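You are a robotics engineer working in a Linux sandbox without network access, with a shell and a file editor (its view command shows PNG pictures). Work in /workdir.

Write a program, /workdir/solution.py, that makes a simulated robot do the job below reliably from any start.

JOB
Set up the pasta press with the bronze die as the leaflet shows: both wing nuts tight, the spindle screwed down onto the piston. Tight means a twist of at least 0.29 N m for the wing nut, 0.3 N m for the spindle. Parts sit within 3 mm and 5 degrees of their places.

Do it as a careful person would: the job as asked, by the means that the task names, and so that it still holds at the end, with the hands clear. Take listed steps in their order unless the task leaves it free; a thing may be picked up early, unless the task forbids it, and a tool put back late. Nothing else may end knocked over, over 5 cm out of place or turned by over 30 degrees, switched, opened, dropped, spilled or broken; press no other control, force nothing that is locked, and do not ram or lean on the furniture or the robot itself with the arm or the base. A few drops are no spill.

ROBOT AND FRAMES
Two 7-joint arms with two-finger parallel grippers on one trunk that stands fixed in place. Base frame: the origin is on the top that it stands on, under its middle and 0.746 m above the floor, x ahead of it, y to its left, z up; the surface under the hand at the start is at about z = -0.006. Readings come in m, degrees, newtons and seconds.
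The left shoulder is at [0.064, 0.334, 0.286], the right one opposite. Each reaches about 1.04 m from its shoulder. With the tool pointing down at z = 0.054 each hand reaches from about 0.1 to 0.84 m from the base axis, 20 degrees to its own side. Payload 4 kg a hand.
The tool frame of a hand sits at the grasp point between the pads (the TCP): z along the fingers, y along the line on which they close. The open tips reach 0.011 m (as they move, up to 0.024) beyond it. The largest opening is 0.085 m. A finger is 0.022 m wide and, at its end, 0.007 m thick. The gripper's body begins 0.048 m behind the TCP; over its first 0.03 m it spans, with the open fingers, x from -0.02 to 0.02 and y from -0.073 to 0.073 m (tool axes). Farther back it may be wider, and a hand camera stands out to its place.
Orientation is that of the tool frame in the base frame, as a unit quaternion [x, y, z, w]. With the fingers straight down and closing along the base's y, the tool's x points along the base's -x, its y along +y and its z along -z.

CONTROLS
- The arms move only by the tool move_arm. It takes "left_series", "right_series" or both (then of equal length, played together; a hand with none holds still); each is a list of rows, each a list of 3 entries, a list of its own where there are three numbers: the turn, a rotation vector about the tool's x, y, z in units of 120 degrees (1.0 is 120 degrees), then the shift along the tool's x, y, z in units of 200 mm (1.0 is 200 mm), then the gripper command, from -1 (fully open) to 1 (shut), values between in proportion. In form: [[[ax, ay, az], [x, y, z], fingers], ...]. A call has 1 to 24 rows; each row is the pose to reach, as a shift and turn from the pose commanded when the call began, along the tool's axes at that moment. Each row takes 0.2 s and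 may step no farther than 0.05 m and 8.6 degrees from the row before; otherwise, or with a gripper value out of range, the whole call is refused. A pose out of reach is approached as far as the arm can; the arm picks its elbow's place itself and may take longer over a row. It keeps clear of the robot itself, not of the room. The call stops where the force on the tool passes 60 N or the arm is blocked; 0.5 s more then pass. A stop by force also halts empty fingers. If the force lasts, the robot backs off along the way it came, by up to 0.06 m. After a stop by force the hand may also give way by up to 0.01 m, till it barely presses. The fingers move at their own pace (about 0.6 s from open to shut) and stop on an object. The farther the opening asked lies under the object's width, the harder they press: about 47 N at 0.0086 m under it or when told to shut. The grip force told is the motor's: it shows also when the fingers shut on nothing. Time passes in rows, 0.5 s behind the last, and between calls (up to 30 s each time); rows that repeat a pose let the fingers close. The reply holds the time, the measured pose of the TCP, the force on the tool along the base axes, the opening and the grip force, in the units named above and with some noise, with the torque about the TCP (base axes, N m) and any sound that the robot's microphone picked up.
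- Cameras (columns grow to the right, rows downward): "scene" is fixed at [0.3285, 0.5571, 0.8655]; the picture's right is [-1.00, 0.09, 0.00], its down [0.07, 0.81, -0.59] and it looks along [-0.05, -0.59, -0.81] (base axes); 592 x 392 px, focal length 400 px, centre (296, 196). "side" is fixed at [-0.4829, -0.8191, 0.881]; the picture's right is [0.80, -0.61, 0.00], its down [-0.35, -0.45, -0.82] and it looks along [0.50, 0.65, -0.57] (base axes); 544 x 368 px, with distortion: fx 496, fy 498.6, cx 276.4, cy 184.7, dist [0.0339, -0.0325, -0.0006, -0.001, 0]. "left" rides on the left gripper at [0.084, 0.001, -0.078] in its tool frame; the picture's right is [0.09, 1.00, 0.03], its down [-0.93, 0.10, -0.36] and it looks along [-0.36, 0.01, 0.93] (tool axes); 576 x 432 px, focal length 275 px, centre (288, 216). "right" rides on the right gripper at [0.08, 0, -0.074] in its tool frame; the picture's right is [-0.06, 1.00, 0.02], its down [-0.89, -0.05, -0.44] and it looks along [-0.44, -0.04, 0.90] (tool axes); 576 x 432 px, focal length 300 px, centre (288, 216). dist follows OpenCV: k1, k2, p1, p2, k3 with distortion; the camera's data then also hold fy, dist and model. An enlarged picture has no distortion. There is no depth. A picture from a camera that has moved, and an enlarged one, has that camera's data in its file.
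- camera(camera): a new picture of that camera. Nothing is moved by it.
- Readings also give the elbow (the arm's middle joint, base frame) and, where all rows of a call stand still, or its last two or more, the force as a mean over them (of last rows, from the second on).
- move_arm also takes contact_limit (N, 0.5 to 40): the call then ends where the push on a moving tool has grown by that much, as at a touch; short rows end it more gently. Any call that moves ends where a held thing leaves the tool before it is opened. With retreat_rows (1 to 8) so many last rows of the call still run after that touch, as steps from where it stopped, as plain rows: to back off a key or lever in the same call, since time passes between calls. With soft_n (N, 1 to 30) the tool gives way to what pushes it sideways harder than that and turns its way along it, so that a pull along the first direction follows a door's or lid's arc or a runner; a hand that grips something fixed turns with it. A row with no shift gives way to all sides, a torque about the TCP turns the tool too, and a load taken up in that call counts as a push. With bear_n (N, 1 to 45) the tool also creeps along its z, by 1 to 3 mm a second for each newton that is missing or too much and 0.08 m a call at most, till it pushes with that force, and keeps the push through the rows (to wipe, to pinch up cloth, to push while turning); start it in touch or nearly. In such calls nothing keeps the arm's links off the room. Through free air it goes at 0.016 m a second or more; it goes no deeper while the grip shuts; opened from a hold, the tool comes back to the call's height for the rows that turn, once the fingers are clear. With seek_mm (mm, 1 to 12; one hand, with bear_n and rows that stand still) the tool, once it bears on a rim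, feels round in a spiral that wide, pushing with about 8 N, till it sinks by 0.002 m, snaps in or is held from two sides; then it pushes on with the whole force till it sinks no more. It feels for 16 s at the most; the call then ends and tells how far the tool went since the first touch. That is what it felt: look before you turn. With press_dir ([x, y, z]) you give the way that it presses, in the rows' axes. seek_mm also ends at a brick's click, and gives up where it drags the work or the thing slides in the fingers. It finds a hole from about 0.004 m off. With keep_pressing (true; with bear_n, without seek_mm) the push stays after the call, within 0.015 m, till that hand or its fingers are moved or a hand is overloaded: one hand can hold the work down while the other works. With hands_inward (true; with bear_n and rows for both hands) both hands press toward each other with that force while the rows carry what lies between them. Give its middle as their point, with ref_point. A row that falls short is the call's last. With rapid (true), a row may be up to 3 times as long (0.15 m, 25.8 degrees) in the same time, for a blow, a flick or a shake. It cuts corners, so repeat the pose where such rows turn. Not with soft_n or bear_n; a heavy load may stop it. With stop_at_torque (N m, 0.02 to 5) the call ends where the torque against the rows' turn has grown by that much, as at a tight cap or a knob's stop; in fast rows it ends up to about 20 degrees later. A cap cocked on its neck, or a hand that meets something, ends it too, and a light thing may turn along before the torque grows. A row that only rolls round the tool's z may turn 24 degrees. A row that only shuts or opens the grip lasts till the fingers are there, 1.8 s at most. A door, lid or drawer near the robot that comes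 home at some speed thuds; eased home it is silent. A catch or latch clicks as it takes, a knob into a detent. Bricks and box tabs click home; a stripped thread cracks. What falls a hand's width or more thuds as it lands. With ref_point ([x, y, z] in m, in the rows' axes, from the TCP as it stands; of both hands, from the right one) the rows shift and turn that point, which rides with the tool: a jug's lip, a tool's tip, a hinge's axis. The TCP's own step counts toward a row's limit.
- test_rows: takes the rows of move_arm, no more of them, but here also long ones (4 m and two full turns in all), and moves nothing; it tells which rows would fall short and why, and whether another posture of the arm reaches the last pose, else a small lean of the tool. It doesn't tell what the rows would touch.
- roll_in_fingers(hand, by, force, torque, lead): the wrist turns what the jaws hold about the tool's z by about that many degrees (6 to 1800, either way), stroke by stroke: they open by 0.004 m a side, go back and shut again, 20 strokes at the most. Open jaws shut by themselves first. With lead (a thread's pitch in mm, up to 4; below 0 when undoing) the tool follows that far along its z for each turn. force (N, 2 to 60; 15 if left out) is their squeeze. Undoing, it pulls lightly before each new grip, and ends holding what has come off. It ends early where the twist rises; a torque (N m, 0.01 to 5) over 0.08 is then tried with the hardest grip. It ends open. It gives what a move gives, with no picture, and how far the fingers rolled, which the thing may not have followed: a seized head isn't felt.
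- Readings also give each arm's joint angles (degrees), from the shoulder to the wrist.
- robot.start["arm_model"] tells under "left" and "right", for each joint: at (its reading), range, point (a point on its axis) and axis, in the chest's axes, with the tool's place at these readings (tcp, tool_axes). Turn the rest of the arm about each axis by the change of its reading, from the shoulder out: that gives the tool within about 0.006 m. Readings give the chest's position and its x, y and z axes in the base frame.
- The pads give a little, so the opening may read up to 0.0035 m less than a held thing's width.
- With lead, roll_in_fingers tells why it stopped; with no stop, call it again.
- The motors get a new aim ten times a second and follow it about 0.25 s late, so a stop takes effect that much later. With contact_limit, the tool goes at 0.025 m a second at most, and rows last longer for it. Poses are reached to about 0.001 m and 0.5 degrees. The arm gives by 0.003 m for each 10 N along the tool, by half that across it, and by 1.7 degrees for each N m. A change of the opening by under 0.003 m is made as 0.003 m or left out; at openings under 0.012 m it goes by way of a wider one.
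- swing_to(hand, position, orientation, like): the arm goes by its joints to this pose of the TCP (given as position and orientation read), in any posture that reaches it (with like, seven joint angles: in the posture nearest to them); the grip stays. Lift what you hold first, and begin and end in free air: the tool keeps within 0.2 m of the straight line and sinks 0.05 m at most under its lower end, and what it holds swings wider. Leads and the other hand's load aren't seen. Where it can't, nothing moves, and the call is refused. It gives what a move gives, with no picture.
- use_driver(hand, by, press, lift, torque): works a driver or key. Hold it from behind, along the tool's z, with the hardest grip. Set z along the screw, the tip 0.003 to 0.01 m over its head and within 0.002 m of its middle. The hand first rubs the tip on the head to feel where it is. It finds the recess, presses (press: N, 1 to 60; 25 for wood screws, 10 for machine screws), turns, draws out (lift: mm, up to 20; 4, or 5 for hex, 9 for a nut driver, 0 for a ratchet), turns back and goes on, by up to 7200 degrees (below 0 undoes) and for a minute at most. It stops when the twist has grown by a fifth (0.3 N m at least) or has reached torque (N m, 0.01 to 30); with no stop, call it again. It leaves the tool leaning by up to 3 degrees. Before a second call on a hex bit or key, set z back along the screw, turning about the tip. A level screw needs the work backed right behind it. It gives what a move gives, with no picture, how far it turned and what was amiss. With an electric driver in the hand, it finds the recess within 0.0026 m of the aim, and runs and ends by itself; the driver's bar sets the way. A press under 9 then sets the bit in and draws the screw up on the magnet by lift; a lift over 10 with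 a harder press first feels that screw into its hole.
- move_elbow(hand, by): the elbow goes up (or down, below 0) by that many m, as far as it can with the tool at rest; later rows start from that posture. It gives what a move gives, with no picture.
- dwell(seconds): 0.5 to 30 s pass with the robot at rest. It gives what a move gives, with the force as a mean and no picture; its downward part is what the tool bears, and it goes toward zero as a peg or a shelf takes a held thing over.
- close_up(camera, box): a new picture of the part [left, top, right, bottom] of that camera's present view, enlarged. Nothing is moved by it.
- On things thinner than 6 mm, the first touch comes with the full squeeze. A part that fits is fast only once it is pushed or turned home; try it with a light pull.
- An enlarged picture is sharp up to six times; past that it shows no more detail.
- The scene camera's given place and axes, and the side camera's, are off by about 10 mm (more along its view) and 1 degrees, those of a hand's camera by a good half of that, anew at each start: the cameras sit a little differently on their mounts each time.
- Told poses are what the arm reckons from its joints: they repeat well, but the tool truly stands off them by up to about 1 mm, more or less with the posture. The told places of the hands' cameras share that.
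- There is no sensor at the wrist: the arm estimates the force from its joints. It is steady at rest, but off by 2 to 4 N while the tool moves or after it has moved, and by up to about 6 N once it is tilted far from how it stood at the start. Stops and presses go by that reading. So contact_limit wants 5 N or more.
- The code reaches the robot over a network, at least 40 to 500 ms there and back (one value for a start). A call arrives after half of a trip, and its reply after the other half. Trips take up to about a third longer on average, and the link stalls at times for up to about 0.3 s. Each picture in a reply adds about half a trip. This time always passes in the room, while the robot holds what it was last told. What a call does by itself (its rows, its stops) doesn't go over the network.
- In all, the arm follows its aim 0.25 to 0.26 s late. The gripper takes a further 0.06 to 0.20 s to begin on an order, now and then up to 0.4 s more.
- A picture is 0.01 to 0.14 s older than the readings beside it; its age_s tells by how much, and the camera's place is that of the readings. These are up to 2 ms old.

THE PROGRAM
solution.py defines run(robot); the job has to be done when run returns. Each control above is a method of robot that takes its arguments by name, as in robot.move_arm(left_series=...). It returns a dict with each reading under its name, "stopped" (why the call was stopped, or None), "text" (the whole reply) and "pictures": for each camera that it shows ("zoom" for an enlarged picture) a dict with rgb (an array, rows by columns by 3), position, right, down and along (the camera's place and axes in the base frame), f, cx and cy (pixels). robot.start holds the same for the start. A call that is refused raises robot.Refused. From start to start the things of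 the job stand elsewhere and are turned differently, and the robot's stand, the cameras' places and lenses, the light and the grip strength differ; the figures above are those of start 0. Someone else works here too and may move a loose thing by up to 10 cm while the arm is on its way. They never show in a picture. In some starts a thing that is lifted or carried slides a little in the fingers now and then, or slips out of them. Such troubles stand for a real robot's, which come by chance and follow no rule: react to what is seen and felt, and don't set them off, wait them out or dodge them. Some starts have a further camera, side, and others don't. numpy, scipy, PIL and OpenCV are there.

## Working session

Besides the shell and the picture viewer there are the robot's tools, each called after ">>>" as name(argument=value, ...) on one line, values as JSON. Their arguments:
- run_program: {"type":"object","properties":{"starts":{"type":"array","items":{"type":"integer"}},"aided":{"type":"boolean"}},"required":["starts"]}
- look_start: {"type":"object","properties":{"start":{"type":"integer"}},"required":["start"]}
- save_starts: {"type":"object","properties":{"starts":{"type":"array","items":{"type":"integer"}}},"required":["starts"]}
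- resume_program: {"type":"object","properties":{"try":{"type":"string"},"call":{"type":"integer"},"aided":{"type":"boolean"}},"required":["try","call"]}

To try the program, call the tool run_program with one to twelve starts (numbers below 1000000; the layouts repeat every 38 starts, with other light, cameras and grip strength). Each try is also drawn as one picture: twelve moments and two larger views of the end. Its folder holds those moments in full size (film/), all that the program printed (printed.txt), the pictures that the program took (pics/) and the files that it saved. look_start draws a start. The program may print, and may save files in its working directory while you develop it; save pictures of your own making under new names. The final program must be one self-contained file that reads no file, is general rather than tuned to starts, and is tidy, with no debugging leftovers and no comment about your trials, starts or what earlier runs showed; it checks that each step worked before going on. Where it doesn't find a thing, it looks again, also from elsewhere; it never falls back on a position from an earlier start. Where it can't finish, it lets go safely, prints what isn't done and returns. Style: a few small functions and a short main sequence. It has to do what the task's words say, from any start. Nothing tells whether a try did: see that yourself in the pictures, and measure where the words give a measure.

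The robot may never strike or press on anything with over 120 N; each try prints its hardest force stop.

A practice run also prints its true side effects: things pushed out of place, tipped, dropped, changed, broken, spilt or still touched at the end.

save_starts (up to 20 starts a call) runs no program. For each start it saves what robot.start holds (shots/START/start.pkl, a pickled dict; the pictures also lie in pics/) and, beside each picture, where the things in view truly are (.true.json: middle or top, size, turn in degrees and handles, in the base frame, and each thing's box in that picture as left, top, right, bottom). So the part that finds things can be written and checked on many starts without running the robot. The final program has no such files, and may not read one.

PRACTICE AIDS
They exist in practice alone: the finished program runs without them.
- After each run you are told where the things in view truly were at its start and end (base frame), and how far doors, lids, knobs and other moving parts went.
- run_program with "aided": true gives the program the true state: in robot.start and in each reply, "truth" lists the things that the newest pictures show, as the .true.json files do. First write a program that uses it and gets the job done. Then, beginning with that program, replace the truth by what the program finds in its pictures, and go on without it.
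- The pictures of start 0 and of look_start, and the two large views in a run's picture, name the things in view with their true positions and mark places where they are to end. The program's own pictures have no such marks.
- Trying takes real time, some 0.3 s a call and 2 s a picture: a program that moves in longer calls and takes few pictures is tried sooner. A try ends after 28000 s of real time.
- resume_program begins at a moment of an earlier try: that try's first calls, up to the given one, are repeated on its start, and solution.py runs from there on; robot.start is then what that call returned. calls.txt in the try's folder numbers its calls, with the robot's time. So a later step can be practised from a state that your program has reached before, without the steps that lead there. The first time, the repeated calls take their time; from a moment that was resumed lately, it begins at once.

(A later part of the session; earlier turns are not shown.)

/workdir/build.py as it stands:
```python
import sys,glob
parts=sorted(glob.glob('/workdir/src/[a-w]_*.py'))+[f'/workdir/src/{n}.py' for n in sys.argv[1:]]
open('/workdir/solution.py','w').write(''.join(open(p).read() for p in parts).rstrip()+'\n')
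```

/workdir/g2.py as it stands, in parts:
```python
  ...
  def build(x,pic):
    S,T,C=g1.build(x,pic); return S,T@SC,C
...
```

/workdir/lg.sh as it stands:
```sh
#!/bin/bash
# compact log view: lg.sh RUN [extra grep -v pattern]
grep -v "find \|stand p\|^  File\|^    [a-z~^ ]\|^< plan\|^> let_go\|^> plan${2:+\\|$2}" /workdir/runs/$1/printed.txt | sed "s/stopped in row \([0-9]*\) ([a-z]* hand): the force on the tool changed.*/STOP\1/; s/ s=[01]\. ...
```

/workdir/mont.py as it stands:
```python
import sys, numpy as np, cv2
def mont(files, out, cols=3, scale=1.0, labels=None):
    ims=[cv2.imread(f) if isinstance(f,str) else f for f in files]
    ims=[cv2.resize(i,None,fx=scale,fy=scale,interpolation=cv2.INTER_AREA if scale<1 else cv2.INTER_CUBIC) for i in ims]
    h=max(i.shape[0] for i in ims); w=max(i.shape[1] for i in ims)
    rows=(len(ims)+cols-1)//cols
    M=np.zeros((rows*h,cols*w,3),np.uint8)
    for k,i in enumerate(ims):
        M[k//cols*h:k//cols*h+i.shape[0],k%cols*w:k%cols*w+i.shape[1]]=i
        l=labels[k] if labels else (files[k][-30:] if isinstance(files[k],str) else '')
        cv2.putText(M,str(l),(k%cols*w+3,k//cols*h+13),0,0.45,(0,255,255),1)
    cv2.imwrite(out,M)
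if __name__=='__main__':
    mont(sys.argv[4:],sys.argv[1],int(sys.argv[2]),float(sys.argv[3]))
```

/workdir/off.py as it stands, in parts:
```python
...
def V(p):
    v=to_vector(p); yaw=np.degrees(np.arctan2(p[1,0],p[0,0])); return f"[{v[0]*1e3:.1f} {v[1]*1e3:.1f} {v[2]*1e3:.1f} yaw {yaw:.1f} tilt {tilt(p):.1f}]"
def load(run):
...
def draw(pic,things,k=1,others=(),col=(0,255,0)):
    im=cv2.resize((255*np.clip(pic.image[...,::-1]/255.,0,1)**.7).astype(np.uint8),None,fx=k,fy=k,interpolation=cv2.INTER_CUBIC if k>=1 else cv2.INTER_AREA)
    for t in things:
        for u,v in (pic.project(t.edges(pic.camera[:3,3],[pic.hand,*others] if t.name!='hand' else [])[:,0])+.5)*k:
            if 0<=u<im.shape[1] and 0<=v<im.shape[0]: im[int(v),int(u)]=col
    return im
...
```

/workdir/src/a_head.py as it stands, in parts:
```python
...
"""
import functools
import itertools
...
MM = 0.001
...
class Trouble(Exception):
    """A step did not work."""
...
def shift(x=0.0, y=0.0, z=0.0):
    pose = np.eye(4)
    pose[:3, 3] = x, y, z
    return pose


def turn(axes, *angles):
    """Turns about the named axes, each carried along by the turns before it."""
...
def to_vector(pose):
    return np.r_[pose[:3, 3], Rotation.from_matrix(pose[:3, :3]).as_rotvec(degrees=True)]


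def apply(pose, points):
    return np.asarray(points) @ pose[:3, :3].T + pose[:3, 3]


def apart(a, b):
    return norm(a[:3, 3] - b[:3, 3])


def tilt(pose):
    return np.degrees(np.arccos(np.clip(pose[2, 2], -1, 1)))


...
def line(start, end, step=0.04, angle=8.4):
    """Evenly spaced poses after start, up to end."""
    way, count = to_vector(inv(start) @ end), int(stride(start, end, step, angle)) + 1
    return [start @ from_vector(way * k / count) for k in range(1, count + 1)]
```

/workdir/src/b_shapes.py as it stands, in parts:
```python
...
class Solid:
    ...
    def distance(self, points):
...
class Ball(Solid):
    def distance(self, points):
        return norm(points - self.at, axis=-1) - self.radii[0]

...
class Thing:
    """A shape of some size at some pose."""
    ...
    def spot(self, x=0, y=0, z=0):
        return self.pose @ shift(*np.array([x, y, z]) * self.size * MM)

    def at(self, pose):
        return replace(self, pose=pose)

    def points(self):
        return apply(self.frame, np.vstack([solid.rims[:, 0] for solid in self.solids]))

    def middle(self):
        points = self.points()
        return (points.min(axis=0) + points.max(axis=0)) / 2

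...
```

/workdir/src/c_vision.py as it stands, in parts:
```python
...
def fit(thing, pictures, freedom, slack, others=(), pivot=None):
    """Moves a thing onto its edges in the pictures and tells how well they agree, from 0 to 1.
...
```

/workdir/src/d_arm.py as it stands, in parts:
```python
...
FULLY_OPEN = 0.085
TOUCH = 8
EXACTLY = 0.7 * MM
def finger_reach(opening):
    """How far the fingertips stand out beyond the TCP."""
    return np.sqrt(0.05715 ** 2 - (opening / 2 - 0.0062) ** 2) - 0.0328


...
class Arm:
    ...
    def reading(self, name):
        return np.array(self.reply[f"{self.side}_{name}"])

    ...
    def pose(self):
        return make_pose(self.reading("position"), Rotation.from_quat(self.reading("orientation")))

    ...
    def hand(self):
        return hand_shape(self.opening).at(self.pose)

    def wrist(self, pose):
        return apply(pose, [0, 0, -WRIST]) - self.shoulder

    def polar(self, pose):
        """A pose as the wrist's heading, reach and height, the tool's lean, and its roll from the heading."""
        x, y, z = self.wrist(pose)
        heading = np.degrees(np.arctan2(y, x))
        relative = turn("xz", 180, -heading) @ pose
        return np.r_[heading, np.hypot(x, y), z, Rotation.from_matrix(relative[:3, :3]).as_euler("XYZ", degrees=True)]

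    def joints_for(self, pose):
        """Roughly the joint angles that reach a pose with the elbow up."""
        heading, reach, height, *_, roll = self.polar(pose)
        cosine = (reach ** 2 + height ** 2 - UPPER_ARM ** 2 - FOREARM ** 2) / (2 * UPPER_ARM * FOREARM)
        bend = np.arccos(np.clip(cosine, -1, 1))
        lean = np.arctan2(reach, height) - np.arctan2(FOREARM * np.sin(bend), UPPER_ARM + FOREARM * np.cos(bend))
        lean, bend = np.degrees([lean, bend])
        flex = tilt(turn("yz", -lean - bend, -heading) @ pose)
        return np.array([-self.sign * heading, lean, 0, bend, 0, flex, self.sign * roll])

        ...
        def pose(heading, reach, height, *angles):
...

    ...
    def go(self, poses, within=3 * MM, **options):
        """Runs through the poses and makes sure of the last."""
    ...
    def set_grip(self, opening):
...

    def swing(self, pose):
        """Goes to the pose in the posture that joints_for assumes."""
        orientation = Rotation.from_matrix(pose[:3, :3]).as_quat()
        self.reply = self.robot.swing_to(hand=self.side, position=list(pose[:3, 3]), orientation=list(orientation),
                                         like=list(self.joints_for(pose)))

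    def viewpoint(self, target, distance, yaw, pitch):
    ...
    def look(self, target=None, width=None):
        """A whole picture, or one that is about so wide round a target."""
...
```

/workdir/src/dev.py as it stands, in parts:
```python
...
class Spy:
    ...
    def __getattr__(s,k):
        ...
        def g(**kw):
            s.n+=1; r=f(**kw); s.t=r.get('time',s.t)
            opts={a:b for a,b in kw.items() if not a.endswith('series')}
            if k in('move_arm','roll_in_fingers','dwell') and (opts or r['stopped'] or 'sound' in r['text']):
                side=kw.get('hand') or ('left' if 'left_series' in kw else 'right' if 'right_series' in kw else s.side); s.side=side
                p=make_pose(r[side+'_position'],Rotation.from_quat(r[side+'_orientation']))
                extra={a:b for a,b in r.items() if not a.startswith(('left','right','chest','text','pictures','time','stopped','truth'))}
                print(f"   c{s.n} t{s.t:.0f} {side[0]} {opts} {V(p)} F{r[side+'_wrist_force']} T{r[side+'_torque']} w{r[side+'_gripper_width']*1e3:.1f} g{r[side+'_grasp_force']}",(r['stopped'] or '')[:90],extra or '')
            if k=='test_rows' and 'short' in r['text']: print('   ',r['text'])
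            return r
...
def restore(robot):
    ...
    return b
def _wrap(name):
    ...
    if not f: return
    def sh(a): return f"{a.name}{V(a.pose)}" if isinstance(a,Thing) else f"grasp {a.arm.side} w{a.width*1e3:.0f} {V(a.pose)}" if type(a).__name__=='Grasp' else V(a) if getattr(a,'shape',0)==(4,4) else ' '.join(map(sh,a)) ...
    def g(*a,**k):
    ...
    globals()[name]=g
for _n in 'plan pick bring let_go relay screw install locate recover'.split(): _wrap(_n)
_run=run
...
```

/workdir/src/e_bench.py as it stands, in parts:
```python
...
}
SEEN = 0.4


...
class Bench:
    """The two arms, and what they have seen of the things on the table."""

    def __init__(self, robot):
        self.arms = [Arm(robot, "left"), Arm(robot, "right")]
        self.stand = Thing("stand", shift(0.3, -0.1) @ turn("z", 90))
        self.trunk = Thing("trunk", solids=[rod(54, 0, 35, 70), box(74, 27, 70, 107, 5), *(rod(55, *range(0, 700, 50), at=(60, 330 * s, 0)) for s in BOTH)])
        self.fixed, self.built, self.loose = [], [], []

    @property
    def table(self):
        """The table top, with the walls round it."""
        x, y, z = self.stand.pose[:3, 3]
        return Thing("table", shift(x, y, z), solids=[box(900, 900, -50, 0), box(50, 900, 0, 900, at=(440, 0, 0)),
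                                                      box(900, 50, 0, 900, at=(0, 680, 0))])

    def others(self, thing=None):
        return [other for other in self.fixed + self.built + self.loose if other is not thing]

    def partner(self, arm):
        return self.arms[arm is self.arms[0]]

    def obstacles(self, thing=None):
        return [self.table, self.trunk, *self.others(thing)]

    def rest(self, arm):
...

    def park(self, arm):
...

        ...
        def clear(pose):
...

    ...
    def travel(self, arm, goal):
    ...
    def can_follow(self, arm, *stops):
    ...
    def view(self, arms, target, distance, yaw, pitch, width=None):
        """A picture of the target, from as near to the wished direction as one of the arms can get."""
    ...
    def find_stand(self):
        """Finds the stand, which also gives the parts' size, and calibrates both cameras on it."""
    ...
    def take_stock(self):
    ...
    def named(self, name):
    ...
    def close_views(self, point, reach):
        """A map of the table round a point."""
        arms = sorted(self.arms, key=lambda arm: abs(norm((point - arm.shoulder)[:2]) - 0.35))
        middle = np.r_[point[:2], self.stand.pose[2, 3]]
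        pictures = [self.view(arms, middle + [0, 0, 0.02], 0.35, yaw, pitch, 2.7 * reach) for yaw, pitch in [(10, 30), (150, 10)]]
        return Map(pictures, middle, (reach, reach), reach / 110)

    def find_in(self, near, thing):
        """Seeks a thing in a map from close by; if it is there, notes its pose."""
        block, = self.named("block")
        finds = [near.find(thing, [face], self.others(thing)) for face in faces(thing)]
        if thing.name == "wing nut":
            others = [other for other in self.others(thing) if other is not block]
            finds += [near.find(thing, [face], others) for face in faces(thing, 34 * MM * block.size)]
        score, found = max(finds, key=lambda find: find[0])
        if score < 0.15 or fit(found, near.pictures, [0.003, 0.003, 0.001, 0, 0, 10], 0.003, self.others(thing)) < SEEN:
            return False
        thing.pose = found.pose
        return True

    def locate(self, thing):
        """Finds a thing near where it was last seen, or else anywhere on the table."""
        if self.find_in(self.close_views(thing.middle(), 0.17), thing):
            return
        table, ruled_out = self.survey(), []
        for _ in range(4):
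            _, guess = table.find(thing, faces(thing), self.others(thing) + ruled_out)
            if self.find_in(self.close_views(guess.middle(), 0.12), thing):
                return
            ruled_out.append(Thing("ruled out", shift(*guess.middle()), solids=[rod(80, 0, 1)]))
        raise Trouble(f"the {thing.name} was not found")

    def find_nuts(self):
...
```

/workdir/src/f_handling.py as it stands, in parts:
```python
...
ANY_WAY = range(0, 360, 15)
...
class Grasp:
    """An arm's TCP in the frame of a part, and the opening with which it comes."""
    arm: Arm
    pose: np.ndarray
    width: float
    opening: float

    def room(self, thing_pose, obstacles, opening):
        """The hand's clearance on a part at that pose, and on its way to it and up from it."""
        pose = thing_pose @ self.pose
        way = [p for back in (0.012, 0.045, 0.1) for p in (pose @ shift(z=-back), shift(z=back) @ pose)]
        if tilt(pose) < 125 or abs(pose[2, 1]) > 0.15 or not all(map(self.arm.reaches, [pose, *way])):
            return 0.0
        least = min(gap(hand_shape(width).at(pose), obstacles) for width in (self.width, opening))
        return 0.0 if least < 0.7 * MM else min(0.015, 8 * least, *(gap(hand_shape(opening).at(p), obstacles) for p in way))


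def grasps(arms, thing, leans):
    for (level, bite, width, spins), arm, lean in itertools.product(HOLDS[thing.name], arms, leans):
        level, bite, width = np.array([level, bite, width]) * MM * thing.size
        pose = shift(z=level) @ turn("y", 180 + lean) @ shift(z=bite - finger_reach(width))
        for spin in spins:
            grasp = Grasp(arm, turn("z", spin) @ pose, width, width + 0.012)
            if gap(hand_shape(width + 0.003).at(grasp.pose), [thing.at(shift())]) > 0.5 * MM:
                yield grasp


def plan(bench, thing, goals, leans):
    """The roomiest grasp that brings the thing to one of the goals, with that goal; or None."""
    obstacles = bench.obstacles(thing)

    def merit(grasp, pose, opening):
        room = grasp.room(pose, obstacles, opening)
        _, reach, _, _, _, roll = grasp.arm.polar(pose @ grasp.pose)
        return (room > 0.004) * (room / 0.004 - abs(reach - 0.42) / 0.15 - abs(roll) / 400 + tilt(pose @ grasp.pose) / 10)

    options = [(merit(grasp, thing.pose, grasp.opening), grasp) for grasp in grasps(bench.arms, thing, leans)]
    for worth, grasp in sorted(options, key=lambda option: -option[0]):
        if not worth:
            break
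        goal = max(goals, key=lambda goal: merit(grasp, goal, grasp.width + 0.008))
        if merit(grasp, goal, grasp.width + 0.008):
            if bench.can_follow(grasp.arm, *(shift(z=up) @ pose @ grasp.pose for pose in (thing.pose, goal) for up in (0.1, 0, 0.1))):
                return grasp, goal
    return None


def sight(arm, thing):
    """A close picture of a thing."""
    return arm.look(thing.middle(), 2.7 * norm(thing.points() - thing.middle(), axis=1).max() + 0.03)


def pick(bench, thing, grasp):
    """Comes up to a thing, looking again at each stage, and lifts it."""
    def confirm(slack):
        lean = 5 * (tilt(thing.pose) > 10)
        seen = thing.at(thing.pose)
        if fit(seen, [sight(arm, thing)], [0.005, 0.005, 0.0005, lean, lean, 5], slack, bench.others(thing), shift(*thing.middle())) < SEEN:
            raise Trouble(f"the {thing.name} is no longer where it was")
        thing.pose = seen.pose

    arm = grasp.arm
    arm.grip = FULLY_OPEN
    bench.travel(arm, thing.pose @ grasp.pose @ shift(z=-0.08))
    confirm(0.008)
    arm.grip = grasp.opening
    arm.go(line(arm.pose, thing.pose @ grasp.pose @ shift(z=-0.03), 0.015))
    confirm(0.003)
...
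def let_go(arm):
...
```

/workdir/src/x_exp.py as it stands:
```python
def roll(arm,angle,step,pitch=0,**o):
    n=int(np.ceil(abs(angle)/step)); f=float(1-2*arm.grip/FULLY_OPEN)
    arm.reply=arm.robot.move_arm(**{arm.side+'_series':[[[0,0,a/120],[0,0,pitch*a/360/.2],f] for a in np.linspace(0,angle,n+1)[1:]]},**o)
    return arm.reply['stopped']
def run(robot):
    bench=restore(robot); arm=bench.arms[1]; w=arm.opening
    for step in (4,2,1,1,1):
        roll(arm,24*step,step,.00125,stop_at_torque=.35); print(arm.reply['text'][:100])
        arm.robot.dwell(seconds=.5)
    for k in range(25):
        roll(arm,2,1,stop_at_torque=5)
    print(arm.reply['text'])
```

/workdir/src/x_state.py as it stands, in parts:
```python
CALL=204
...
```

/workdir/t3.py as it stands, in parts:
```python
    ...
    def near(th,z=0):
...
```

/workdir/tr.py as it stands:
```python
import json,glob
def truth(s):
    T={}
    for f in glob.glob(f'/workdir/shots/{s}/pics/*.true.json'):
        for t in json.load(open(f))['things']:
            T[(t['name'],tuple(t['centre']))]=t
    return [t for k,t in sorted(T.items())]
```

```bash
cd /workdir && cat runs/022_start2/printed.txt | head -60 | sed "s/'stop_at_torque'/sat/" | cut -c1-220
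```

```text
   c205 t582 r {sat: 0.35} [293.8 70.9 167.7 yaw 22.3 tilt 179.8] F[0.4, -1.4, 0.9] T[0.26, 0.22, 0.0] w42.0 g61.8 stopped in row 20 (right hand): the torque grew by the amount asked; the commanded pose is 
time: 582.5
left_position: [0.3807, 0.4756, 0.3796]
left_orientation: [-0.706, 0.708, -0.001, -0.001
   c206 t584 r {'seconds': 0.5} [293.9 70.9 167.7 yaw 22.3 tilt 179.8] F[0.6, -1.2, 1.0] T[0.29, 0.24, 0.01] w42.0 g61.9  
   c207 t585 r {sat: 0.35} [293.7 70.8 167.7 yaw 20.2 tilt 179.7] F[0.3, -0.6, 0.7] T[0.25, 0.27, -0.02] w42.0 g61.7 stopped in row 3 (right hand): the torque grew by the amount asked; the commanded pose is  
time: 585.0
left_position: [0.3807, 0.4756, 0.3796]
left_orientation: [-0.706, 0.708, -0.001, -0.001
   c208 t586 r {'seconds': 0.5} [293.7 70.8 167.7 yaw 20.2 tilt 179.7] F[0.1, -0.4, 0.7] T[0.21, 0.24, -0.06] w42.0 g61.1  
   c209 t587 r {sat: 0.35} [293.7 70.8 167.7 yaw 19.8 tilt 179.7] F[0.3, -0.5, 0.4] T[0.08, 0.26, -0.01] w42.0 g61.4 stopped in row 3 (right hand): the torque grew by the amount asked; the commanded pose is  
time: 587.4
left_position: [0.3807, 0.4756, 0.3796]
left_orientation: [-0.706, 0.708, -0.001, -0.001
   c210 t588 r {'seconds': 0.5} [293.7 70.8 167.7 yaw 19.8 tilt 179.7] F[0.5, -0.4, 0.3] T[0.04, 0.26, -0.06] w42.0 g61.8  
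   c211 t590 r {sat: 0.35} [293.7 70.8 167.7 yaw 19.8 tilt 179.7] F[0.4, -0.5, 0.2] T[0.05, 0.25, 0.0] w42.0 g62.4 stopped in row 3 (right hand): the torque grew by the amount asked; the commanded pose is  
time: 589.6
left_position: [0.3807, 0.4756, 0.3796]
left_orientation: [-0.706, 0.708, -0.001, -0.001
   c212 t591 r {'seconds': 0.5} [293.7 70.8 167.7 yaw 19.8 tilt 179.8] F[0.5, -0.7, 0.3] T[0.11, 0.28, -0.01] w42.0 g61.9  
   c213 t592 r {sat: 0.35} [293.7 70.8 167.7 yaw 19.8 tilt 179.7] F[0.7, -0.8, 0.1] T[0.07, 0.25, 0.0] w42.0 g61.9 stopped in row 3 (right hand): the torque grew by the amount asked; the commanded pose is  
time: 591.9
left_position: [0.3807, 0.4756, 0.3796]
left_orientation: [-0.706, 0.708, -0.001, -0.001
   c214 t593 r {'seconds': 0.5} [293.7 70.8 167.7 yaw 19.8 tilt 179.7] F[0.6, -0.8, 0.2] T[0.11, 0.25, -0.03] w42.0 g61.5  
   c215 t594 r {sat: 5} [293.7 70.8 167.7 yaw 19.5 tilt 179.7] F[1.9, -0.8, 0.1] T[0.04, 0.27, 1.0] w42.0 g61.3  
   c216 t595 r {sat: 5} [293.6 70.9 167.7 yaw 17.8 tilt 179.8] F[1.2, -0.9, 0.3] T[-0.01, 0.13, 1.21] w42.0 g61.9  
   c217 t596 r {sat: 5} [293.3 70.8 167.7 yaw 16.0 tilt 179.8] F[1.5, -1.3, 0.4] T[0.23, 0.18, 1.31] w42.0 g61.6  
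   c218 t597 r {sat: 5} [293.2 70.9 167.7 yaw 14.0 tilt 179.8] F[-1.1, -2.0, 0.2] T[0.1, 0.18, 1.28] w42.3 g62.2  
   c219 t598 r {sat: 5} [293.4 70.9 167.7 yaw 11.4 tilt 179.7] F[0.9, 0.2, -0.4] T[0.01, 0.17, 1.06] w42.0 g61.7  
   c220 t600 r {sat: 5} [293.3 70.9 167.7 yaw 9.3 tilt 179.7] F[1.0, -0.2, 0.2] T[0.15, 0.23, 1.02] w42.0 g62.6  
   c221 t601 r {sat: 5} [292.6 70.9 167.6 yaw 7.3 tilt 179.7] F[1.4, -0.7, 0.3] T[0.3, 0.11, 0.97] w42.0 g62.2  
   c222 t602 r {sat: 5} [293.0 71.0 167.6 yaw 5.0 tilt 179.7] F[0.2, 0.6, 0.1] T[0.24, 0.24, 0.67] w42.0 g61.8  
   c223 t603 r {sat: 5} [292.9 71.0 167.6 yaw 2.6 tilt 179.7] F[1.5, -0.4, -0.4] T[0.07, 0.16, 0.61] w41.7 g61.8  
   c224 t604 r {sat: 5} [292.9 71.1 167.6 yaw 0.6 tilt 179.7] F[1.2, -0.4, 0.0] T[0.22, 0.14, 0.59] w41.2 g61.0  
   c225 t605 r {sat: 5} [293.0 71.1 167.7 yaw -1.6 tilt 179.7] F[1.7, -0.5, 0.3] T[0.16, 0.35, 0.54] w40.9 g59.1  
   c226 t606 r {sat: 5} [292.9 71.1 167.7 yaw -3.6 tilt 179.7] F[1.7, -0.9, -0.1] T[0.3, 0.36, 0.37] w40.3 g57.0  
   c227 t607 r {sat: 5} [293.7 71.0 167.8 yaw -5.8 tilt 179.7] F[0.9, -0.7, 0.4] T[0.28, 0.26, 0.18] w40.0 g53.1  
   c228 t608 r {sat: 5} [293.7 71.1 167.8 yaw -8.3 tilt 179.7] F[0.5, -1.6, 0.3] T[0.2, 0.18, 0.19] w39.2 g50.3  
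   c229 t610 r {sat: 5} [293.9 71.0 167.9 yaw -10.2 tilt 179.7] F[0.8, -2.0, -0.7] T[0.34, 0.26, 0.06] w38.9 g58.8  
   c230 t611 r {sat: 5} [293.9 71.0 167.9 yaw -12.5 tilt 179.7] F[0.1, 0.3, 0.7] T[-0.03, 0.05, 0.1] w27.7 g0.3 stopped in row 2 (right hand): the held thing left the tool; the commanded pose is now the 
   c231 t612 r {sat: 5} [293.8 70.9 167.7 yaw -14.4 tilt 179.7] F[-0.2, 0.0, 0.7] T[0.06, 0.08, 0.07] w27.7 g0.1  
   c232 t613 r {sat: 5} [293.8 70.9 167.6 yaw -16.6 tilt 179.7] F[0.1, 0.0, 0.1] T[0.07, 0.13, 0.06] w27.7 g0.0  
   c233 t614 r {sat: 5} [294.1 70.9 167.4 yaw -18.6 tilt 179.7] F[0.8, -0.6, 0.4] T[0.19, 0.09, 0.14] w27.7 g0.1  
   c234 t615 r {sat: 5} [293.5 71.3 168.1 yaw -20.5 tilt 179.8] F[1.3, -0.2, -0.4] T[0.18, 0.24, 0.1] w27.7 g0.0  
   c235 t616 r {sat: 5} [293.7 71.1 168.1 yaw -22.4 tilt 179.7] F[1.8, -0.2, -0.1] T[0.16, 0.33, 0.19] w27.7 g0.1  
   c236 t617 r {sat: 5} [293.9 71.1 168.1 yaw -24.2 tilt 179.7] F[1.4, 0.0, -0.7] T[-0.03, 0.35, 0.07] w27.7 g0.1  
   c237 t618 r {sat: 5} [294.1 70.9 167.8 yaw -26.3 tilt 179.8] F[0.9, -0.5, 0.8] T[0.12, 0.15, 0.09] w27.7 g0.1  
   c238 t619 r {sat: 5} [294.1 70.9 167.8 yaw -28.4 tilt 179.8] F[0.8, -0.1, 0.1] T[-0.09, 0.13, 0.15] w27.7 g0.0  
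   c239 t620 r {sat: 5} [293.4 71.2 167.3 yaw -30.7 tilt 179.8] F[0.4, -0.9, 0.5] T[0.1, 0.2, 0.07] w27.7 g0.0  
time: 620.4
left_position: [0.3807, 0.4756, 0.3796]
left_orientation: [-0.706, 0.708, -0.001, -0.001]
left_wrist_force: [-0.8, -1.5, 0.6]
left_torque: [0.15, -0.09, -0.01]
left_gripper_width: 0.0851
left_grasp_force: 0.1
left_joint angles: [-21.2, 5.1, 3.9, 87.7, -0.4, 87.2, 115.3]
left_elbow: [0.094, 0.3491, 0.705]
right_position: [0.2934, 0.0712, 0.1673]
```

```bash
cd /workdir && python3 - <<'EOF'
s=open('src/x_exp.py').read()
s=s[:s.index('def run')]+'''def run(robot):
    bench=restore(robot); arm=bench.arms[1]; w=arm.opening
    roll(arm,96,4,.00125,stop_at_torque=.35)
    let_go(arm)
    yoke=bench.built[-1]
    P=[bench.view([arm],yoke.middle(),.25,yaw,45,.17) for yaw in (0,180)]
    fit(yoke,P,[.003,.003,.003,5,5,2],.004,bench.others(yoke))
    print('  IN STAND',apply(inv(bench.stand.frame),yoke.pose[:3,3]).round(1))
'''
open('src/x_exp.py','w').write(s)
EOF
python3 build.py x_state x_exp dev
```

```text
(no output)
```

>>> resume_program(try="021_start2", call=368)

```text
start 2: the program ran to its end; ended at 602 s after 11 calls; force stops 0; side effects: none; picture: runs/023_start2/film.png
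truly, at the start (base frame, m): bronze die middle [0.264, 0.282, -0.002], turned -136.0 degrees; loaded barrel middle [0.061, 0.205, 0.029], turned -78.0 degrees; piston middle [0.387, 0.115, 0.009], turned -56.0 degrees; yoke middle [0.319, -0.349, 0.006], turned -121.0 degrees; wing nut middle [0.43, -0.288, 0.036], turned 149.0 degrees; wing nut middle [0.431, -0.353, 0.036], turned 48.0 degrees; spindle middle [0.291, -0.145, 0.002], turned -90.0 degrees; leaflet middle [0.564, 0.093, 0.119], turned -82.0 degrees; parts block middle [0.434, -0.263, 0.012], turned -83.0 degrees; steel ribbon die middle [0.359, 0.246, -0.002], turned -126.0 degrees
truly, at the end (base frame, m): loaded barrel middle [0.298, 0.015, 0.085], turned 18.0 degrees; piston middle [0.298, 0.015, 0.117], turned -83.0 degrees; yoke middle [0.297, 0.016, 0.141], turned -86.0 degrees; wing nut middle [0.294, 0.071, 0.144], turned 110.0 degrees; wing nut middle [0.431, -0.353, 0.036], turned 48.0 degrees; spindle middle [0.291, -0.145, 0.002], turned -90.0 degrees; steel ribbon die middle [0.359, 0.246, -0.002], turned -126.0 degrees; leaflet middle [0.564, 0.093, 0.119], turned -82.0 degrees; parts block middle [0.434, -0.263, 0.012], turned -83.0 degrees
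```

```bash
cd /workdir && ./lg.sh 023_start2; python3 - <<'EOF'
from off import *
arms,P=load('023_start2'); f=load.fits[0]
mont([draw(p,[Thing(*f['out'])],1.2) for p in P],'v/a.png',2,1,['a','b'])
EOF
```

```text
   c205 t582 r {'stop_at_torque': 0.35} [293.8 70.9 167.7 y22.3 t179.8] F[0.4, -1.4, 0.9] T[0.26, 0.22, 0.0] w42.0 g61.8 stopped in row 20 (right hand): the torque grew by the amount asked; 
< let_go wing nut[293.6 70.7 133.8 y112.5 t0.4]
   fit#0 yoke p[0, 1] q=0.79 [297.6 15.1 125.8 y93.4 t6.0] moved [-0.2 -0.4  2.9]
  IN STAND [ -0.4  -0.1 135.3]
END c215 t602 r30
```

View /workdir/v/a.png

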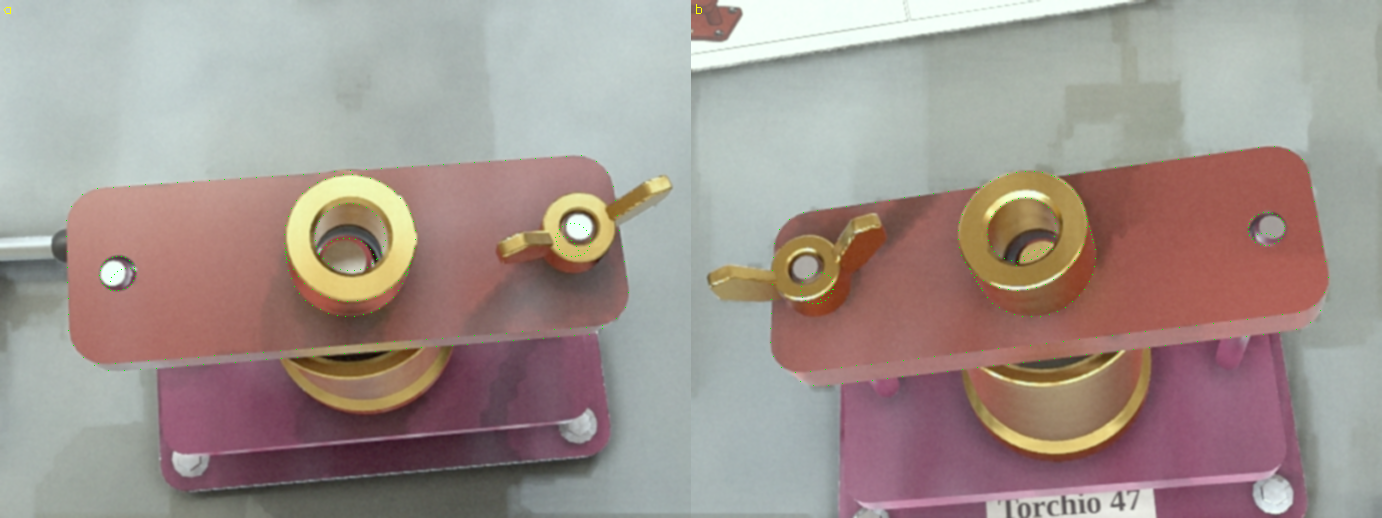

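```bash
cd /workdir && cat > t5.py <<'EOF'
from off import *
for run in sys.argv[1:]:
    arms,P=load(run); D=load.D
    sn=D['snap']; last=sn[max(sn)]
    stand=Thing(*last['fixed'][0])
    for f in load.fits:
        if f['thing'][0]=='stand' and f['slack']==.004: t=Thing(*f['out']); print(run,P[f['pics'][-1]].arm.side,V(t.pose),round(t.size,4),V(t.spot(z=130)))
    for i,p in enumerate(P):
        if abs(p.focal-p.arm.focal)<1 and norm((p.hand.pose-stand.pose)[:2,3])<.07 and p.hand.pose[2,3]<.22:
            f=[f for f in load.fits if f['pics']==[i-1]][0]; ld=Thing(*f['out'])
            names=['bronze die','barrel','piston','yoke','wing nut']; built=[Thing(*t) for t in last['built']][:names.index(ld.name)]
            p.arm.camera_error=D['pics'][i]['err']
            for fr in ([.002,.002,0,0,0,0],[.002,.002,.002,0,0,.5]):
                s=stand.at(stand.pose); q=fit(s,[p],fr,.002,built+[ld]); print('  ',ld.name,p.arm.side,round(q,2),((s.pose-stand.pose)[:3,3]*1e3).round(1),end='')
            if len(built)>1:
                b=built[1] if len(built)<4 else built[3]; b=b.at(stand.spot(z=56 if len(built)<4 else 132)); s=b.at(b.pose); q=fit(s,[p],[.002,.002,0,0,0,0],.002,[ld]); print('  below',round(q,2),((s.pose-b.pose)[:3,3]*1e3).round(1),end='')
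            print()
EOF
python3 t5.py 018_start2 018_start3 019_start2 020_start2
```

```text
018_start2 left [298.0 14.5 -9.6 yaw 93.5 tilt 0.0] 1.0034 [298.0 14.5 120.8 yaw 93.5 tilt 0.0]
018_start2 right [297.5 15.4 -10.0 yaw 93.4 tilt 0.0] 1.0033 [297.5 15.4 120.5 yaw 93.4 tilt 0.0]
   bronze die right 0.79 [ 0.2 -0.6  0. ]   bronze die right 0.79 [ 0.3 -0.5  0.5]
   barrel right 0.78 [ 0.  -0.4  0. ]   barrel right 0.78 [ 0.1 -0.4  0.6]
   piston left 0.74 [ 0.9 -1.2  0. ]   piston left 0.74 [ 0.8 -1.3  0.6]  below 0.82 [ 0.4 -0.6  0. ]
018_start3 left [228.8 71.9 -7.0 yaw 87.5 tilt 0.0] 0.9391 [228.8 71.9 115.1 yaw 87.5 tilt 0.0]
018_start3 right [228.7 72.2 -6.9 yaw 87.5 tilt 0.0] 0.94 [228.7 72.2 115.3 yaw 87.5 tilt 0.0]
   bronze die right 0.81 [-0.   0.3  0. ]   bronze die right 0.81 [0.1 0.3 0.6]
   barrel left 0.75 [ 0.5 -0.4  0. ]   barrel left 0.75 [ 0.6 -0.4  0.3]
   piston left 0.77 [ 0.  -0.4  0. ]   piston left 0.77 [ 0.1 -0.5  0.1]  below 0.74 [-0.3 -1.2  0. ]
   yoke right 0.25 [0.2 0.2 0. ]   yoke right 0.26 [ 0.3  0.2 -0.3]  below 0.03 [ 1.4 -0.1  0. ]
   yoke right 0.48 [0. 0. 0.]   yoke right 0.49 [0.1 0.  0.4]  below 0.02 [-1.   0.2  0. ]
   yoke right 0.54 [-0.  0.  0.]   yoke right 0.53 [0.  0.  0.4]  below 0.09 [0.2 0.1 0. ]
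   wing nut right 0.78 [-0.  -0.2  0. ]   wing nut right 0.78 [ 0.  -0.3 -0.1]  below 0.66 [ 0.1 -0.1  0. ]
```

```bash
cd /workdir && python3 - <<'EOF'
import re
def sub(path,a,b,n=1):
    s=open(path).read(); assert s.count(a)>=1,(path,a); open(path,'w').write(s.replace(a,b) if n==0 else s.replace(a,b,n))
sub('src/a_head.py','import functools','import contextlib\nimport functools')
sub('src/d_arm.py','''        self.reply = self.robot.swing_to(hand=self.side, position=list(pose[:3, 3]), orientation=list(orientation),
                                         like=list(self.joints_for(pose)))
''','''        with contextlib.suppress(self.robot.Refused):
            self.reply = self.robot.swing_to(hand=self.side, position=list(pose[:3, 3]), orientation=list(orientation),
                                             like=list(self.joints_for(pose)))

    def twist(self, angle, step, **options):
        """Turns the load clockwise about its own axis, by a step in each row."""
        axis = self.pose @ self.load.pose
        angles = np.linspace(0, angle, int(angle / step) + 2)[1:]
        return self.run([axis @ turn("z", -a) @ inv(self.load.pose) for a in angles], **options)
''')
sub('src/d_arm.py','''    def wrist(self, pose):''','''    @property
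    def carried(self):
        return self.load.at(self.pose @ self.load.pose)

    def wrist(self, pose):''')
sub('src/d_arm.py','''    def joints_for(self, pose):''','''    def roll(self, pose):
        return self.polar(pose)[5]

    def joints_for(self, pose):''')
sub('src/e_bench.py','SEEN = 0.4\n','''
# How well a part's edges must agree with a picture for it to count as seen.
SEEN = {"bronze die": 0.55, "barrel": 0.5, "piston": 0.45, "yoke": 0.5, "wing nut": 0.42, "spindle": 0.35}
''')
sub('src/e_bench.py','self.others(thing)) < SEEN:','self.others(thing)) < SEEN[thing.name]:')
sub('src/e_bench.py','''        arms = sorted(self.arms, key=lambda arm: abs(norm((point - arm.shoulder)[:2]) - 0.35))
''','')
sub('src/e_bench.py','pictures = [self.view(arms, middle + [0, 0, 0.02]','pictures = [self.view(self.arms_for(point), middle + [0, 0, 0.02]')
sub('src/e_bench.py','''    def obstacles(self''','''    def arms_for(self, point):
        """Both arms, first the one that reaches the point with more ease."""
        return sorted(self.arms, key=lambda arm: abs(norm((point - arm.shoulder)[:2]) - 0.35))

    def obstacles(self''')
sub('src/e_bench.py','''        if self.find_in(self.close_views(thing.middle(), 0.17), thing):
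            return
''','''        near = self.close_views(thing.middle(), 0.17)
        if self.find_in(near, thing) or self.refit(thing, near.pictures, 3):
            return
''')
sub('src/e_bench.py','''    def find_in(self''','''    def refit(self, thing, pictures, lean):
        """Tells whether a thing is about where it should be; if so, notes its exact pose."""
        seen = thing.at(thing.pose)
        if fit(seen, pictures, [0.003, 0.003, 0.003, lean, lean, 5], 0.005, self.others(thing)) < SEEN[thing.name]:
            return False
        thing.pose = seen.pose
        return True

    def find_in(self''')
s=open('src/f_handling.py').read()
a=s.index('def plan('); 
s=s[:s.index('\n\ndef grasps(')]+'''
    def merit(self, thing_pose, obstacles, opening):
        """More for room, easy reach and an upright hand; 0 where the grasp is not possible."""
        room, pose = self.room(thing_pose, obstacles, opening), thing_pose @ self.pose
        _, reach, _, _, _, roll = self.arm.polar(pose)
        return (room > 0.004) * (room / 0.004 - abs(reach - 0.42) / 0.15 - abs(roll) / 400 + tilt(pose) / 10)

    def best_goal(self, goals, obstacles):
        """The goal at which this grasp has most merit, or None."""
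        merits = [self.merit(goal, obstacles, self.width + 0.008) for goal in goals]
        return goals[np.argmax(merits)] if any(merits) else None
'''+s[s.index('\n\ndef grasps('):a]+'''def plan(bench, thing, goals, leans):
    """The best grasp that brings the thing to one of the goals, with that goal; or None."""
    obstacles = bench.obstacles(thing)
    options = [(grasp.merit(thing.pose, obstacles, grasp.opening), grasp) for grasp in grasps(bench.arms, thing, leans)]
    for merit, grasp in sorted(options, key=lambda option: -option[0]):
        if merit and (goal := grasp.best_goal(goals, obstacles)) is not None:
            if bench.can_follow(grasp.arm, *(shift(z=up) @ pose @ grasp.pose for pose in (thing.pose, goal) for up in (0.1, 0, 0.1))):
                return grasp, goal
    return None


def sight(arm, thing):
    """A close picture of a thing."""
    return arm.look(thing.middle(), 2.7 * norm(thing.points() - thing.middle(), axis=1).max() + 0.03)


def seize(thing, grasp):
    """Goes the last short way to a thing and shuts the fingers on it."""
    arm = grasp.arm
    arm.go(line(arm.pose, thing.pose @ grasp.pose, 0.004), EXACTLY, contact_limit=TOUCH)
    arm.set_grip(grasp.width - 0.01)
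    if abs(arm.opening - grasp.width) > 0.004:
        raise Trouble(f"the fingers missed the {thing.name}")
    arm.load = thing.at(inv(arm.pose) @ thing.pose)


def pick(bench, thing, grasp):
    """Comes up to a thing, looking again at each stage, and lifts it."""
    def confirm(slack):
        lean = 5 * (tilt(thing.pose) > 10)
        seen = thing.at(thing.pose)
        if fit(seen, [sight(arm, thing)], [0.005, 0.005, 0.0005, lean, lean, 5], slack, bench.others(thing), shift(*thing.middle())) < SEEN[thing.name]:
            raise Trouble(f"the {thing.name} is no longer where it was")
        thing.pose = seen.pose

    arm = grasp.arm
    arm.grip = FULLY_OPEN
    bench.travel(arm, thing.pose @ grasp.pose @ shift(z=-0.08))
    confirm(0.008)
    arm.grip = grasp.opening
    arm.go(line(arm.pose, thing.pose @ grasp.pose @ shift(z=-0.03), 0.015))
    confirm(0.003)
    seize(thing, grasp)
    bench.loose.remove(thing)
    arm.go(line(arm.pose, shift(z=0.04) @ arm.pose, 0.012))
    check_load(arm, 0.005)


def check_load(arm, slack):
    """Notes how the load sits in the fingers; tells whether it was seen there."""
    thing = arm.carried
    pivot = arm.pose @ shift(z=finger_reach(arm.opening) - 0.005)
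    if fit(thing, [sight(arm, thing)], [0.003, 0.001, 0.001, 0.5, 3, 2], slack, pivot=pivot) < SEEN[thing.name]:
        return False
    arm.load.pose = inv(arm.pose) @ thing.pose
    return True


def hover(bench, arm, goal):
    """Carries the load to a pose in the air; tells whether it was seen there."""
    bench.travel(arm, shift(z=0.02) @ goal @ inv(arm.load.pose))
    check_load(arm, 0.008)
    arm.go([goal @ inv(arm.load.pose)])
    return check_load(arm, 0.003)


def lower(arm, depth):
    """Sinks gently till the load touches."""
    arm.run(line(arm.pose, shift(z=-depth) @ arm.pose, 1.3 * MM), contact_limit=TOUCH)


def withdraw(arm):
    arm.load = None
    arm.set_grip(arm.opening + 0.008)
    arm.go(line(arm.pose, arm.pose @ shift(z=-0.03), 0.012))


def let_go(arm):
    thing = arm.carried
    withdraw(arm)
    return thing


def free_spots(bench, thing):
    """Upright poses at the place on the table with the most room round it."""
    spots = np.array(list(itertools.product(np.arange(-0.16, 0.17, 0.01), np.arange(-0.3, 0.31, 0.01), [0]))) + bench.stand.pose[:3, 3]
    room = np.min([other.distance(spots + [0, 0, 0.005]) for other in bench.obstacles(thing)[1:]], axis=0)
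    reach = np.min([abs(norm((spots - arm.shoulder)[:, :2], axis=1) - 0.42) for arm in bench.arms], axis=0)
    spot = spots[np.argmax(np.minimum(room, 0.12) - 0.2 * reach - 0.05 * abs(spots[:, 1] - bench.stand.pose[1, 3]))]
    return [shift(*spot) @ turn("z", spin) for spin in ANY_WAY]


def put_down(bench, arm, goal):
    hover(bench, arm, shift(z=0.005) @ goal)
    lower(arm, 0.015)
    bench.loose.append(let_go(arm))


def recover(bench):
    """Frees both hands: what they still carry is put down on the table."""
    for arm in bench.arms:
        if arm.load and arm.opening - arm.grip > 0.004:
            spots = free_spots(bench, arm.load)
            goal = Grasp(arm, inv(arm.load.pose), arm.opening).best_goal(spots, bench.obstacles())
            put_down(bench, arm, spots[0] if goal is None else goal)
        elif arm.load:
            lost, arm.load = arm.carried, None
            lost.pose[2, 3] = bench.stand.pose[2, 3]
            bench.loose.append(lost)
        elif arm.grip < FULLY_OPEN:
            withdraw(arm)


def take(bench, name, goals):
    """Picks up a part in a grasp that suits one of the goals; gives the arm and that goal.

    A part that cannot be gripped from straight above is first stood on a free spot.
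    """
    for _ in range(2):
        for thing in bench.named(name):
            if move := plan(bench, thing, goals, [0]):
                grasp, goal = move
                pick(bench, thing, grasp)
                return grasp.arm, goal
        if not (move := plan(bench, thing, free_spots(bench, thing), range(-45, 46, 15))):
            break
        grasp, goal = move
        pick(bench, thing, grasp)
        put_down(bench, grasp.arm, goal)
    raise Trouble(f"the {name} cannot be gripped")


'''
s=s.replace('''    """An arm's TCP in the frame of a part, and the opening with which it comes."""
    arm: Arm
    pose: np.ndarray
    width: float
    opening: float
''','''    """An arm's TCP in the frame of a part, and the part's width there."""
    arm: Arm
    pose: np.ndarray
    width: float

    @property
    def opening(self):
        return self.width + 0.012
''').replace('width, width + 0.012)','width)')
open('src/f_handling.py','w').write(s)
open('src/g_job.py','w').write('''# ---------------------------------------------------------------- the job

# The level on the stand at which a part comes to rest, how far it dips in on its way there, and its possible turns.
SEATS = {
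    "bronze die": (51, 5, ANY_WAY),
    "barrel": (56, 9, ANY_WAY),
    "piston": (108, 24, ANY_WAY),
    "yoke": (132, 22, (0, 180)),
    "wing nut": (152, 2, ANY_WAY),
    "spindle": (159, 3, ANY_WAY),
}
ROD_SPACING, YOKE_TOP = 56, 12
PITCH = {"wing nut": 1.25 * MM, "spindle": 3 * MM}
MOST_ROLL = 135
SNUG, TIGHT = 0.35, 0.55


def install(bench, name, side=0):
    """Puts a part on its seat, or starts it on its thread."""
    level, entry, spins = SEATS[name]
    seat = shift(ROD_SPACING * side, 0, level)
    goals = [bench.stand.spot(*seat[:3, 3]) @ turn("z", spin) for spin in spins]
    arm, goal = take(bench, name, goals)
    if name in PITCH:
        goal = min(goals, key=lambda goal: (arm.roll(goal @ inv(arm.load.pose)) + MOST_ROLL) % 360)
    height = (entry * bench.stand.size + 3) * MM
    if not hover(bench, arm, shift(z=height + 0.002) @ goal):
        raise Trouble(f"the {name} has slipped")
    stand = bench.stand.at(bench.stand.pose)
    if fit(stand, [arm.look()], [0.002, 0.002], 0.002, [arm.carried, *bench.built]) > 0.45:
        goal = stand.pose @ inv(bench.stand.pose) @ goal
    arm.go([shift(z=height) @ goal @ inv(arm.load.pose)], EXACTLY)
    lower(arm, height + 0.008)
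    if arm.carried.pose[2, 3] - goal[2, 3] > 1.5 * MM:
        arm.run([arm.pose] * 3, bear_n=42 if name == "piston" else 10, seek_mm=4)
    if arm.carried.pose[2, 3] - goal[2, 3] > 4.5 * MM:
        arm.go(line(arm.pose, shift(z=height) @ arm.pose, 0.005))
        raise Trouble(f"the {name} does not go home")
    if name in PITCH:
        arm.twist(MOST_ROLL - arm.roll(arm.pose), 8, bear_n=5, stop_at_torque=SNUG)
    part = let_go(arm)
    if not bench.refit(part, both_sides(bench, arm, part), 3) or apart(part.pose, goal) > 3 * MM + PITCH.get(name, 0) or tilt(part.pose) > 4:
        bench.loose.append(part)
        raise Trouble(f"the {name} is not seated")
    bench.built.append(part)


def both_sides(bench, arm, part):
    return [bench.view([arm], part.middle(), 0.25, yaw, 15, 0.16) for yaw in (180, 0)]


def gauge(bench, arm, part):
    """Looks how far a threaded part has still to go: all three end level with the yoke's top."""
    yoke = bench.built[3]
    pictures = both_sides(bench, arm, part)
    if not (bench.refit(yoke, pictures, 1) and bench.refit(part, pictures, 0)):
        raise Trouble(f"the {part.name} is not on its thread")
    return part.pose[2, 3] - yoke.spot(z=YOKE_TOP)[2, 3]


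def holds_tight(arm):
    """Winds the wrist up against the load, a little at a time; tells whether the twist got high enough."""
    for _ in range(15):
        arm.twist(0.6, 1)
        if arm.reading("torque")[2] > TIGHT:
            return True
    return False


def wind(bench, arm, part, angle, step):
    """Turns a part down its thread, stroke by stroke; tells whether it came tight on the way."""
    for _ in range(int(angle / 180) + 4):
        part.pose = shift(*part.pose[:3, 3]) @ turn("z", to_vector(part.pose)[5])
        grasp = min(grasps([arm], part, [0]), key=lambda g: (-g.width, (arm.roll(part.pose @ g.pose) + MOST_ROLL) % 360))
        arm.grip = grasp.width + 0.008
        bench.travel(arm, shift(z=0.025) @ part.pose @ grasp.pose)
        seize(part, grasp)
        roll = arm.roll(arm.pose)
        tight = arm.twist(min(angle, MOST_ROLL - roll), step, bear_n=5, stop_at_torque=SNUG) and holds_tight(arm)
        turned = arm.roll(arm.pose) - roll
        part.pose = part.pose @ turn("z", -turned) @ shift(z=-PITCH[part.name] * turned / 360)
        withdraw(arm)
        angle -= turned
        if tight or angle < 10:
            return tight
    return False


def run_down(bench, index):
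    """Screws a part down till it all but touches; one nut tightened alone would cock the yoke."""
    part = bench.built[index]
    arm = bench.arms_for(part.middle())[0]
    for _ in range(4):
        angle = 360 * (gauge(bench, arm, part) / PITCH[part.name] - 0.25)
        if angle < 60:
            return
        wind(bench, arm, part, angle - 360 * (angle > 720), 8)
    raise Trouble(f"the {part.name} does not run down its thread")


def tighten(bench, index):
    part = bench.built[index]
    arm = bench.arms_for(part.middle())[0]
    if not wind(bench, arm, part, 720, 2) or abs(gauge(bench, arm, part)) > 2.5 * MM:
        raise Trouble(f"the {part.name} does not come tight on its seat")


def find_parts(bench):
    bench.loose.clear()
    for arm in bench.arms:
        arm.swing(bench.rest(arm))
    bench.find_stand()
    bench.take_stock()
    bench.find_nuts()


STEPS = [
    ("find the parts", find_parts),
    ("put in the bronze die", install, "bronze die"),
    ("put on the barrel", install, "barrel"),
    ("push in the piston", install, "piston"),
    ("put on the yoke", install, "yoke"),
    ("start the first wing nut", install, "wing nut", 1),
    ("run down the first wing nut", run_down, 4),
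    ("start the second wing nut", install, "wing nut", -1),
    ("run down the second wing nut", run_down, 5),
    ("tighten the second wing nut", tighten, 5),
    ("tighten the first wing nut", tighten, 4),
    ("start the spindle", install, "spindle"),
    ("run down the spindle", run_down, 6),
    ("tighten the spindle", tighten, 6),
]


def attempt(robot, bench, step, *arguments):
    """Tries a step several times; after each failure the hands are freed and its parts are sought again."""
    for tries in range(6):
        try:
            if tries:
                recover(bench)
                for thing in bench.loose:
                    if thing.name in arguments:
                        bench.locate(thing)
            step(bench, *arguments)
            return True
        except (Trouble, robot.Refused) as trouble:
            print("Trouble:", trouble)
    return False


def stand_clear(bench):
    recover(bench)
    for arm in bench.arms:
        bench.park(arm)


def run(robot):
    bench = Bench(robot)
    steps = list(STEPS)
    while steps and attempt(robot, bench, *steps[0][1:]):
        steps.pop(0)
    attempt(robot, bench, stand_clear)
    print("Not done: " + "; ".join(step[0] for step in steps) if steps else "The press is set up.")


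''')
sub('src/dev.py',"'plan pick bring let_go relay screw install locate recover'.split(): _wrap(_n)","'plan pick hover let_go put_down install recover gauge wind run_down tighten holds_tight'.split(): _wrap(_n)\nSTEPS=[(s[0],globals()[s[1].__name__],*s[2:]) for s in STEPS]")
sub('src/dev.py',"(opts or r['stopped'] or 'sound' in r['text'])","(opts or r['stopped'] or 'sound' in r['text'] or len(kw.get('left_series') or kw.get('right_series'))==1 and 'holds_tight' in [f.name for f in __import__('traceback').extract_stack()])")
sub('src/dev.py',"f\"{a:.4f}\" if isinstance(a,float) else str(a) if isinstance(a,(str,bool,np.bool_))","f\"{a:.5f}\" if isinstance(a,float) else str(a) if isinstance(a,(str,int,bool,np.bool_))")
EOF
cat > src/x_res.py <<'EOF'
def run(robot):
    bench=restore(robot); steps=STEPS[FROM:TO]
    while steps and attempt(robot, bench, *steps[0][1:]): steps.pop(0)
    attempt(robot, bench, stand_clear)
    print([s[0] for s in steps])
EOF
cat > res.sh <<'EOF'
#!/bin/bash
# res.sh RUN CALL FROM [TO]: build for resume_program at step FROM
cd /workdir; python3 state.py $1 $2 && echo "FROM,TO=$3,${4:-99}" >> src/x_state.py && python3 build.py x_state x_res dev
EOF
chmod +x res.sh; rm src/x_first.py src/x_survey.py src/x_swing.py; ./res.sh 019_start2 188 5
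```

```text
(no output)
```

>>> resume_program(try="019_start2", call=188)

```text
start 2: the program ran to its end; ended at 1484 s after 539 calls; force stops 0; side effects: none; picture: runs/024_start2/film.png
truly, at the start (base frame, m): bronze die middle [0.264, 0.282, -0.002], turned -136.0 degrees; loaded barrel middle [0.061, 0.205, 0.029], turned -78.0 degrees; piston middle [0.387, 0.115, 0.009], turned -56.0 degrees; yoke middle [0.319, -0.349, 0.006], turned -121.0 degrees; wing nut middle [0.43, -0.288, 0.036], turned 149.0 degrees; wing nut middle [0.431, -0.353, 0.036], turned 48.0 degrees; spindle middle [0.291, -0.145, 0.002], turned -90.0 degrees; leaflet middle [0.564, 0.093, 0.119], turned -82.0 degrees; parts block middle [0.434, -0.263, 0.012], turned -83.0 degrees; steel ribbon die middle [0.359, 0.246, -0.002], turned -126.0 degrees
truly, at the end (base frame, m): loaded barrel middle [0.298, 0.015, 0.085], turned 17.0 degrees; piston middle [0.298, 0.015, 0.117], turned -83.0 degrees; yoke middle [0.298, 0.015, 0.138], turned -86.0 degrees; wing nut middle [0.294, 0.071, 0.147], turned 160.0 degrees; wing nut middle [0.301, -0.041, 0.146], turned 7.0 degrees; spindle middle [0.298, 0.015, 0.181], turned 6.0 degrees; parts block middle [0.434, -0.263, 0.012], turned -83.0 degrees; steel ribbon die middle [0.359, 0.246, -0.002], turned -126.0 degrees
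```

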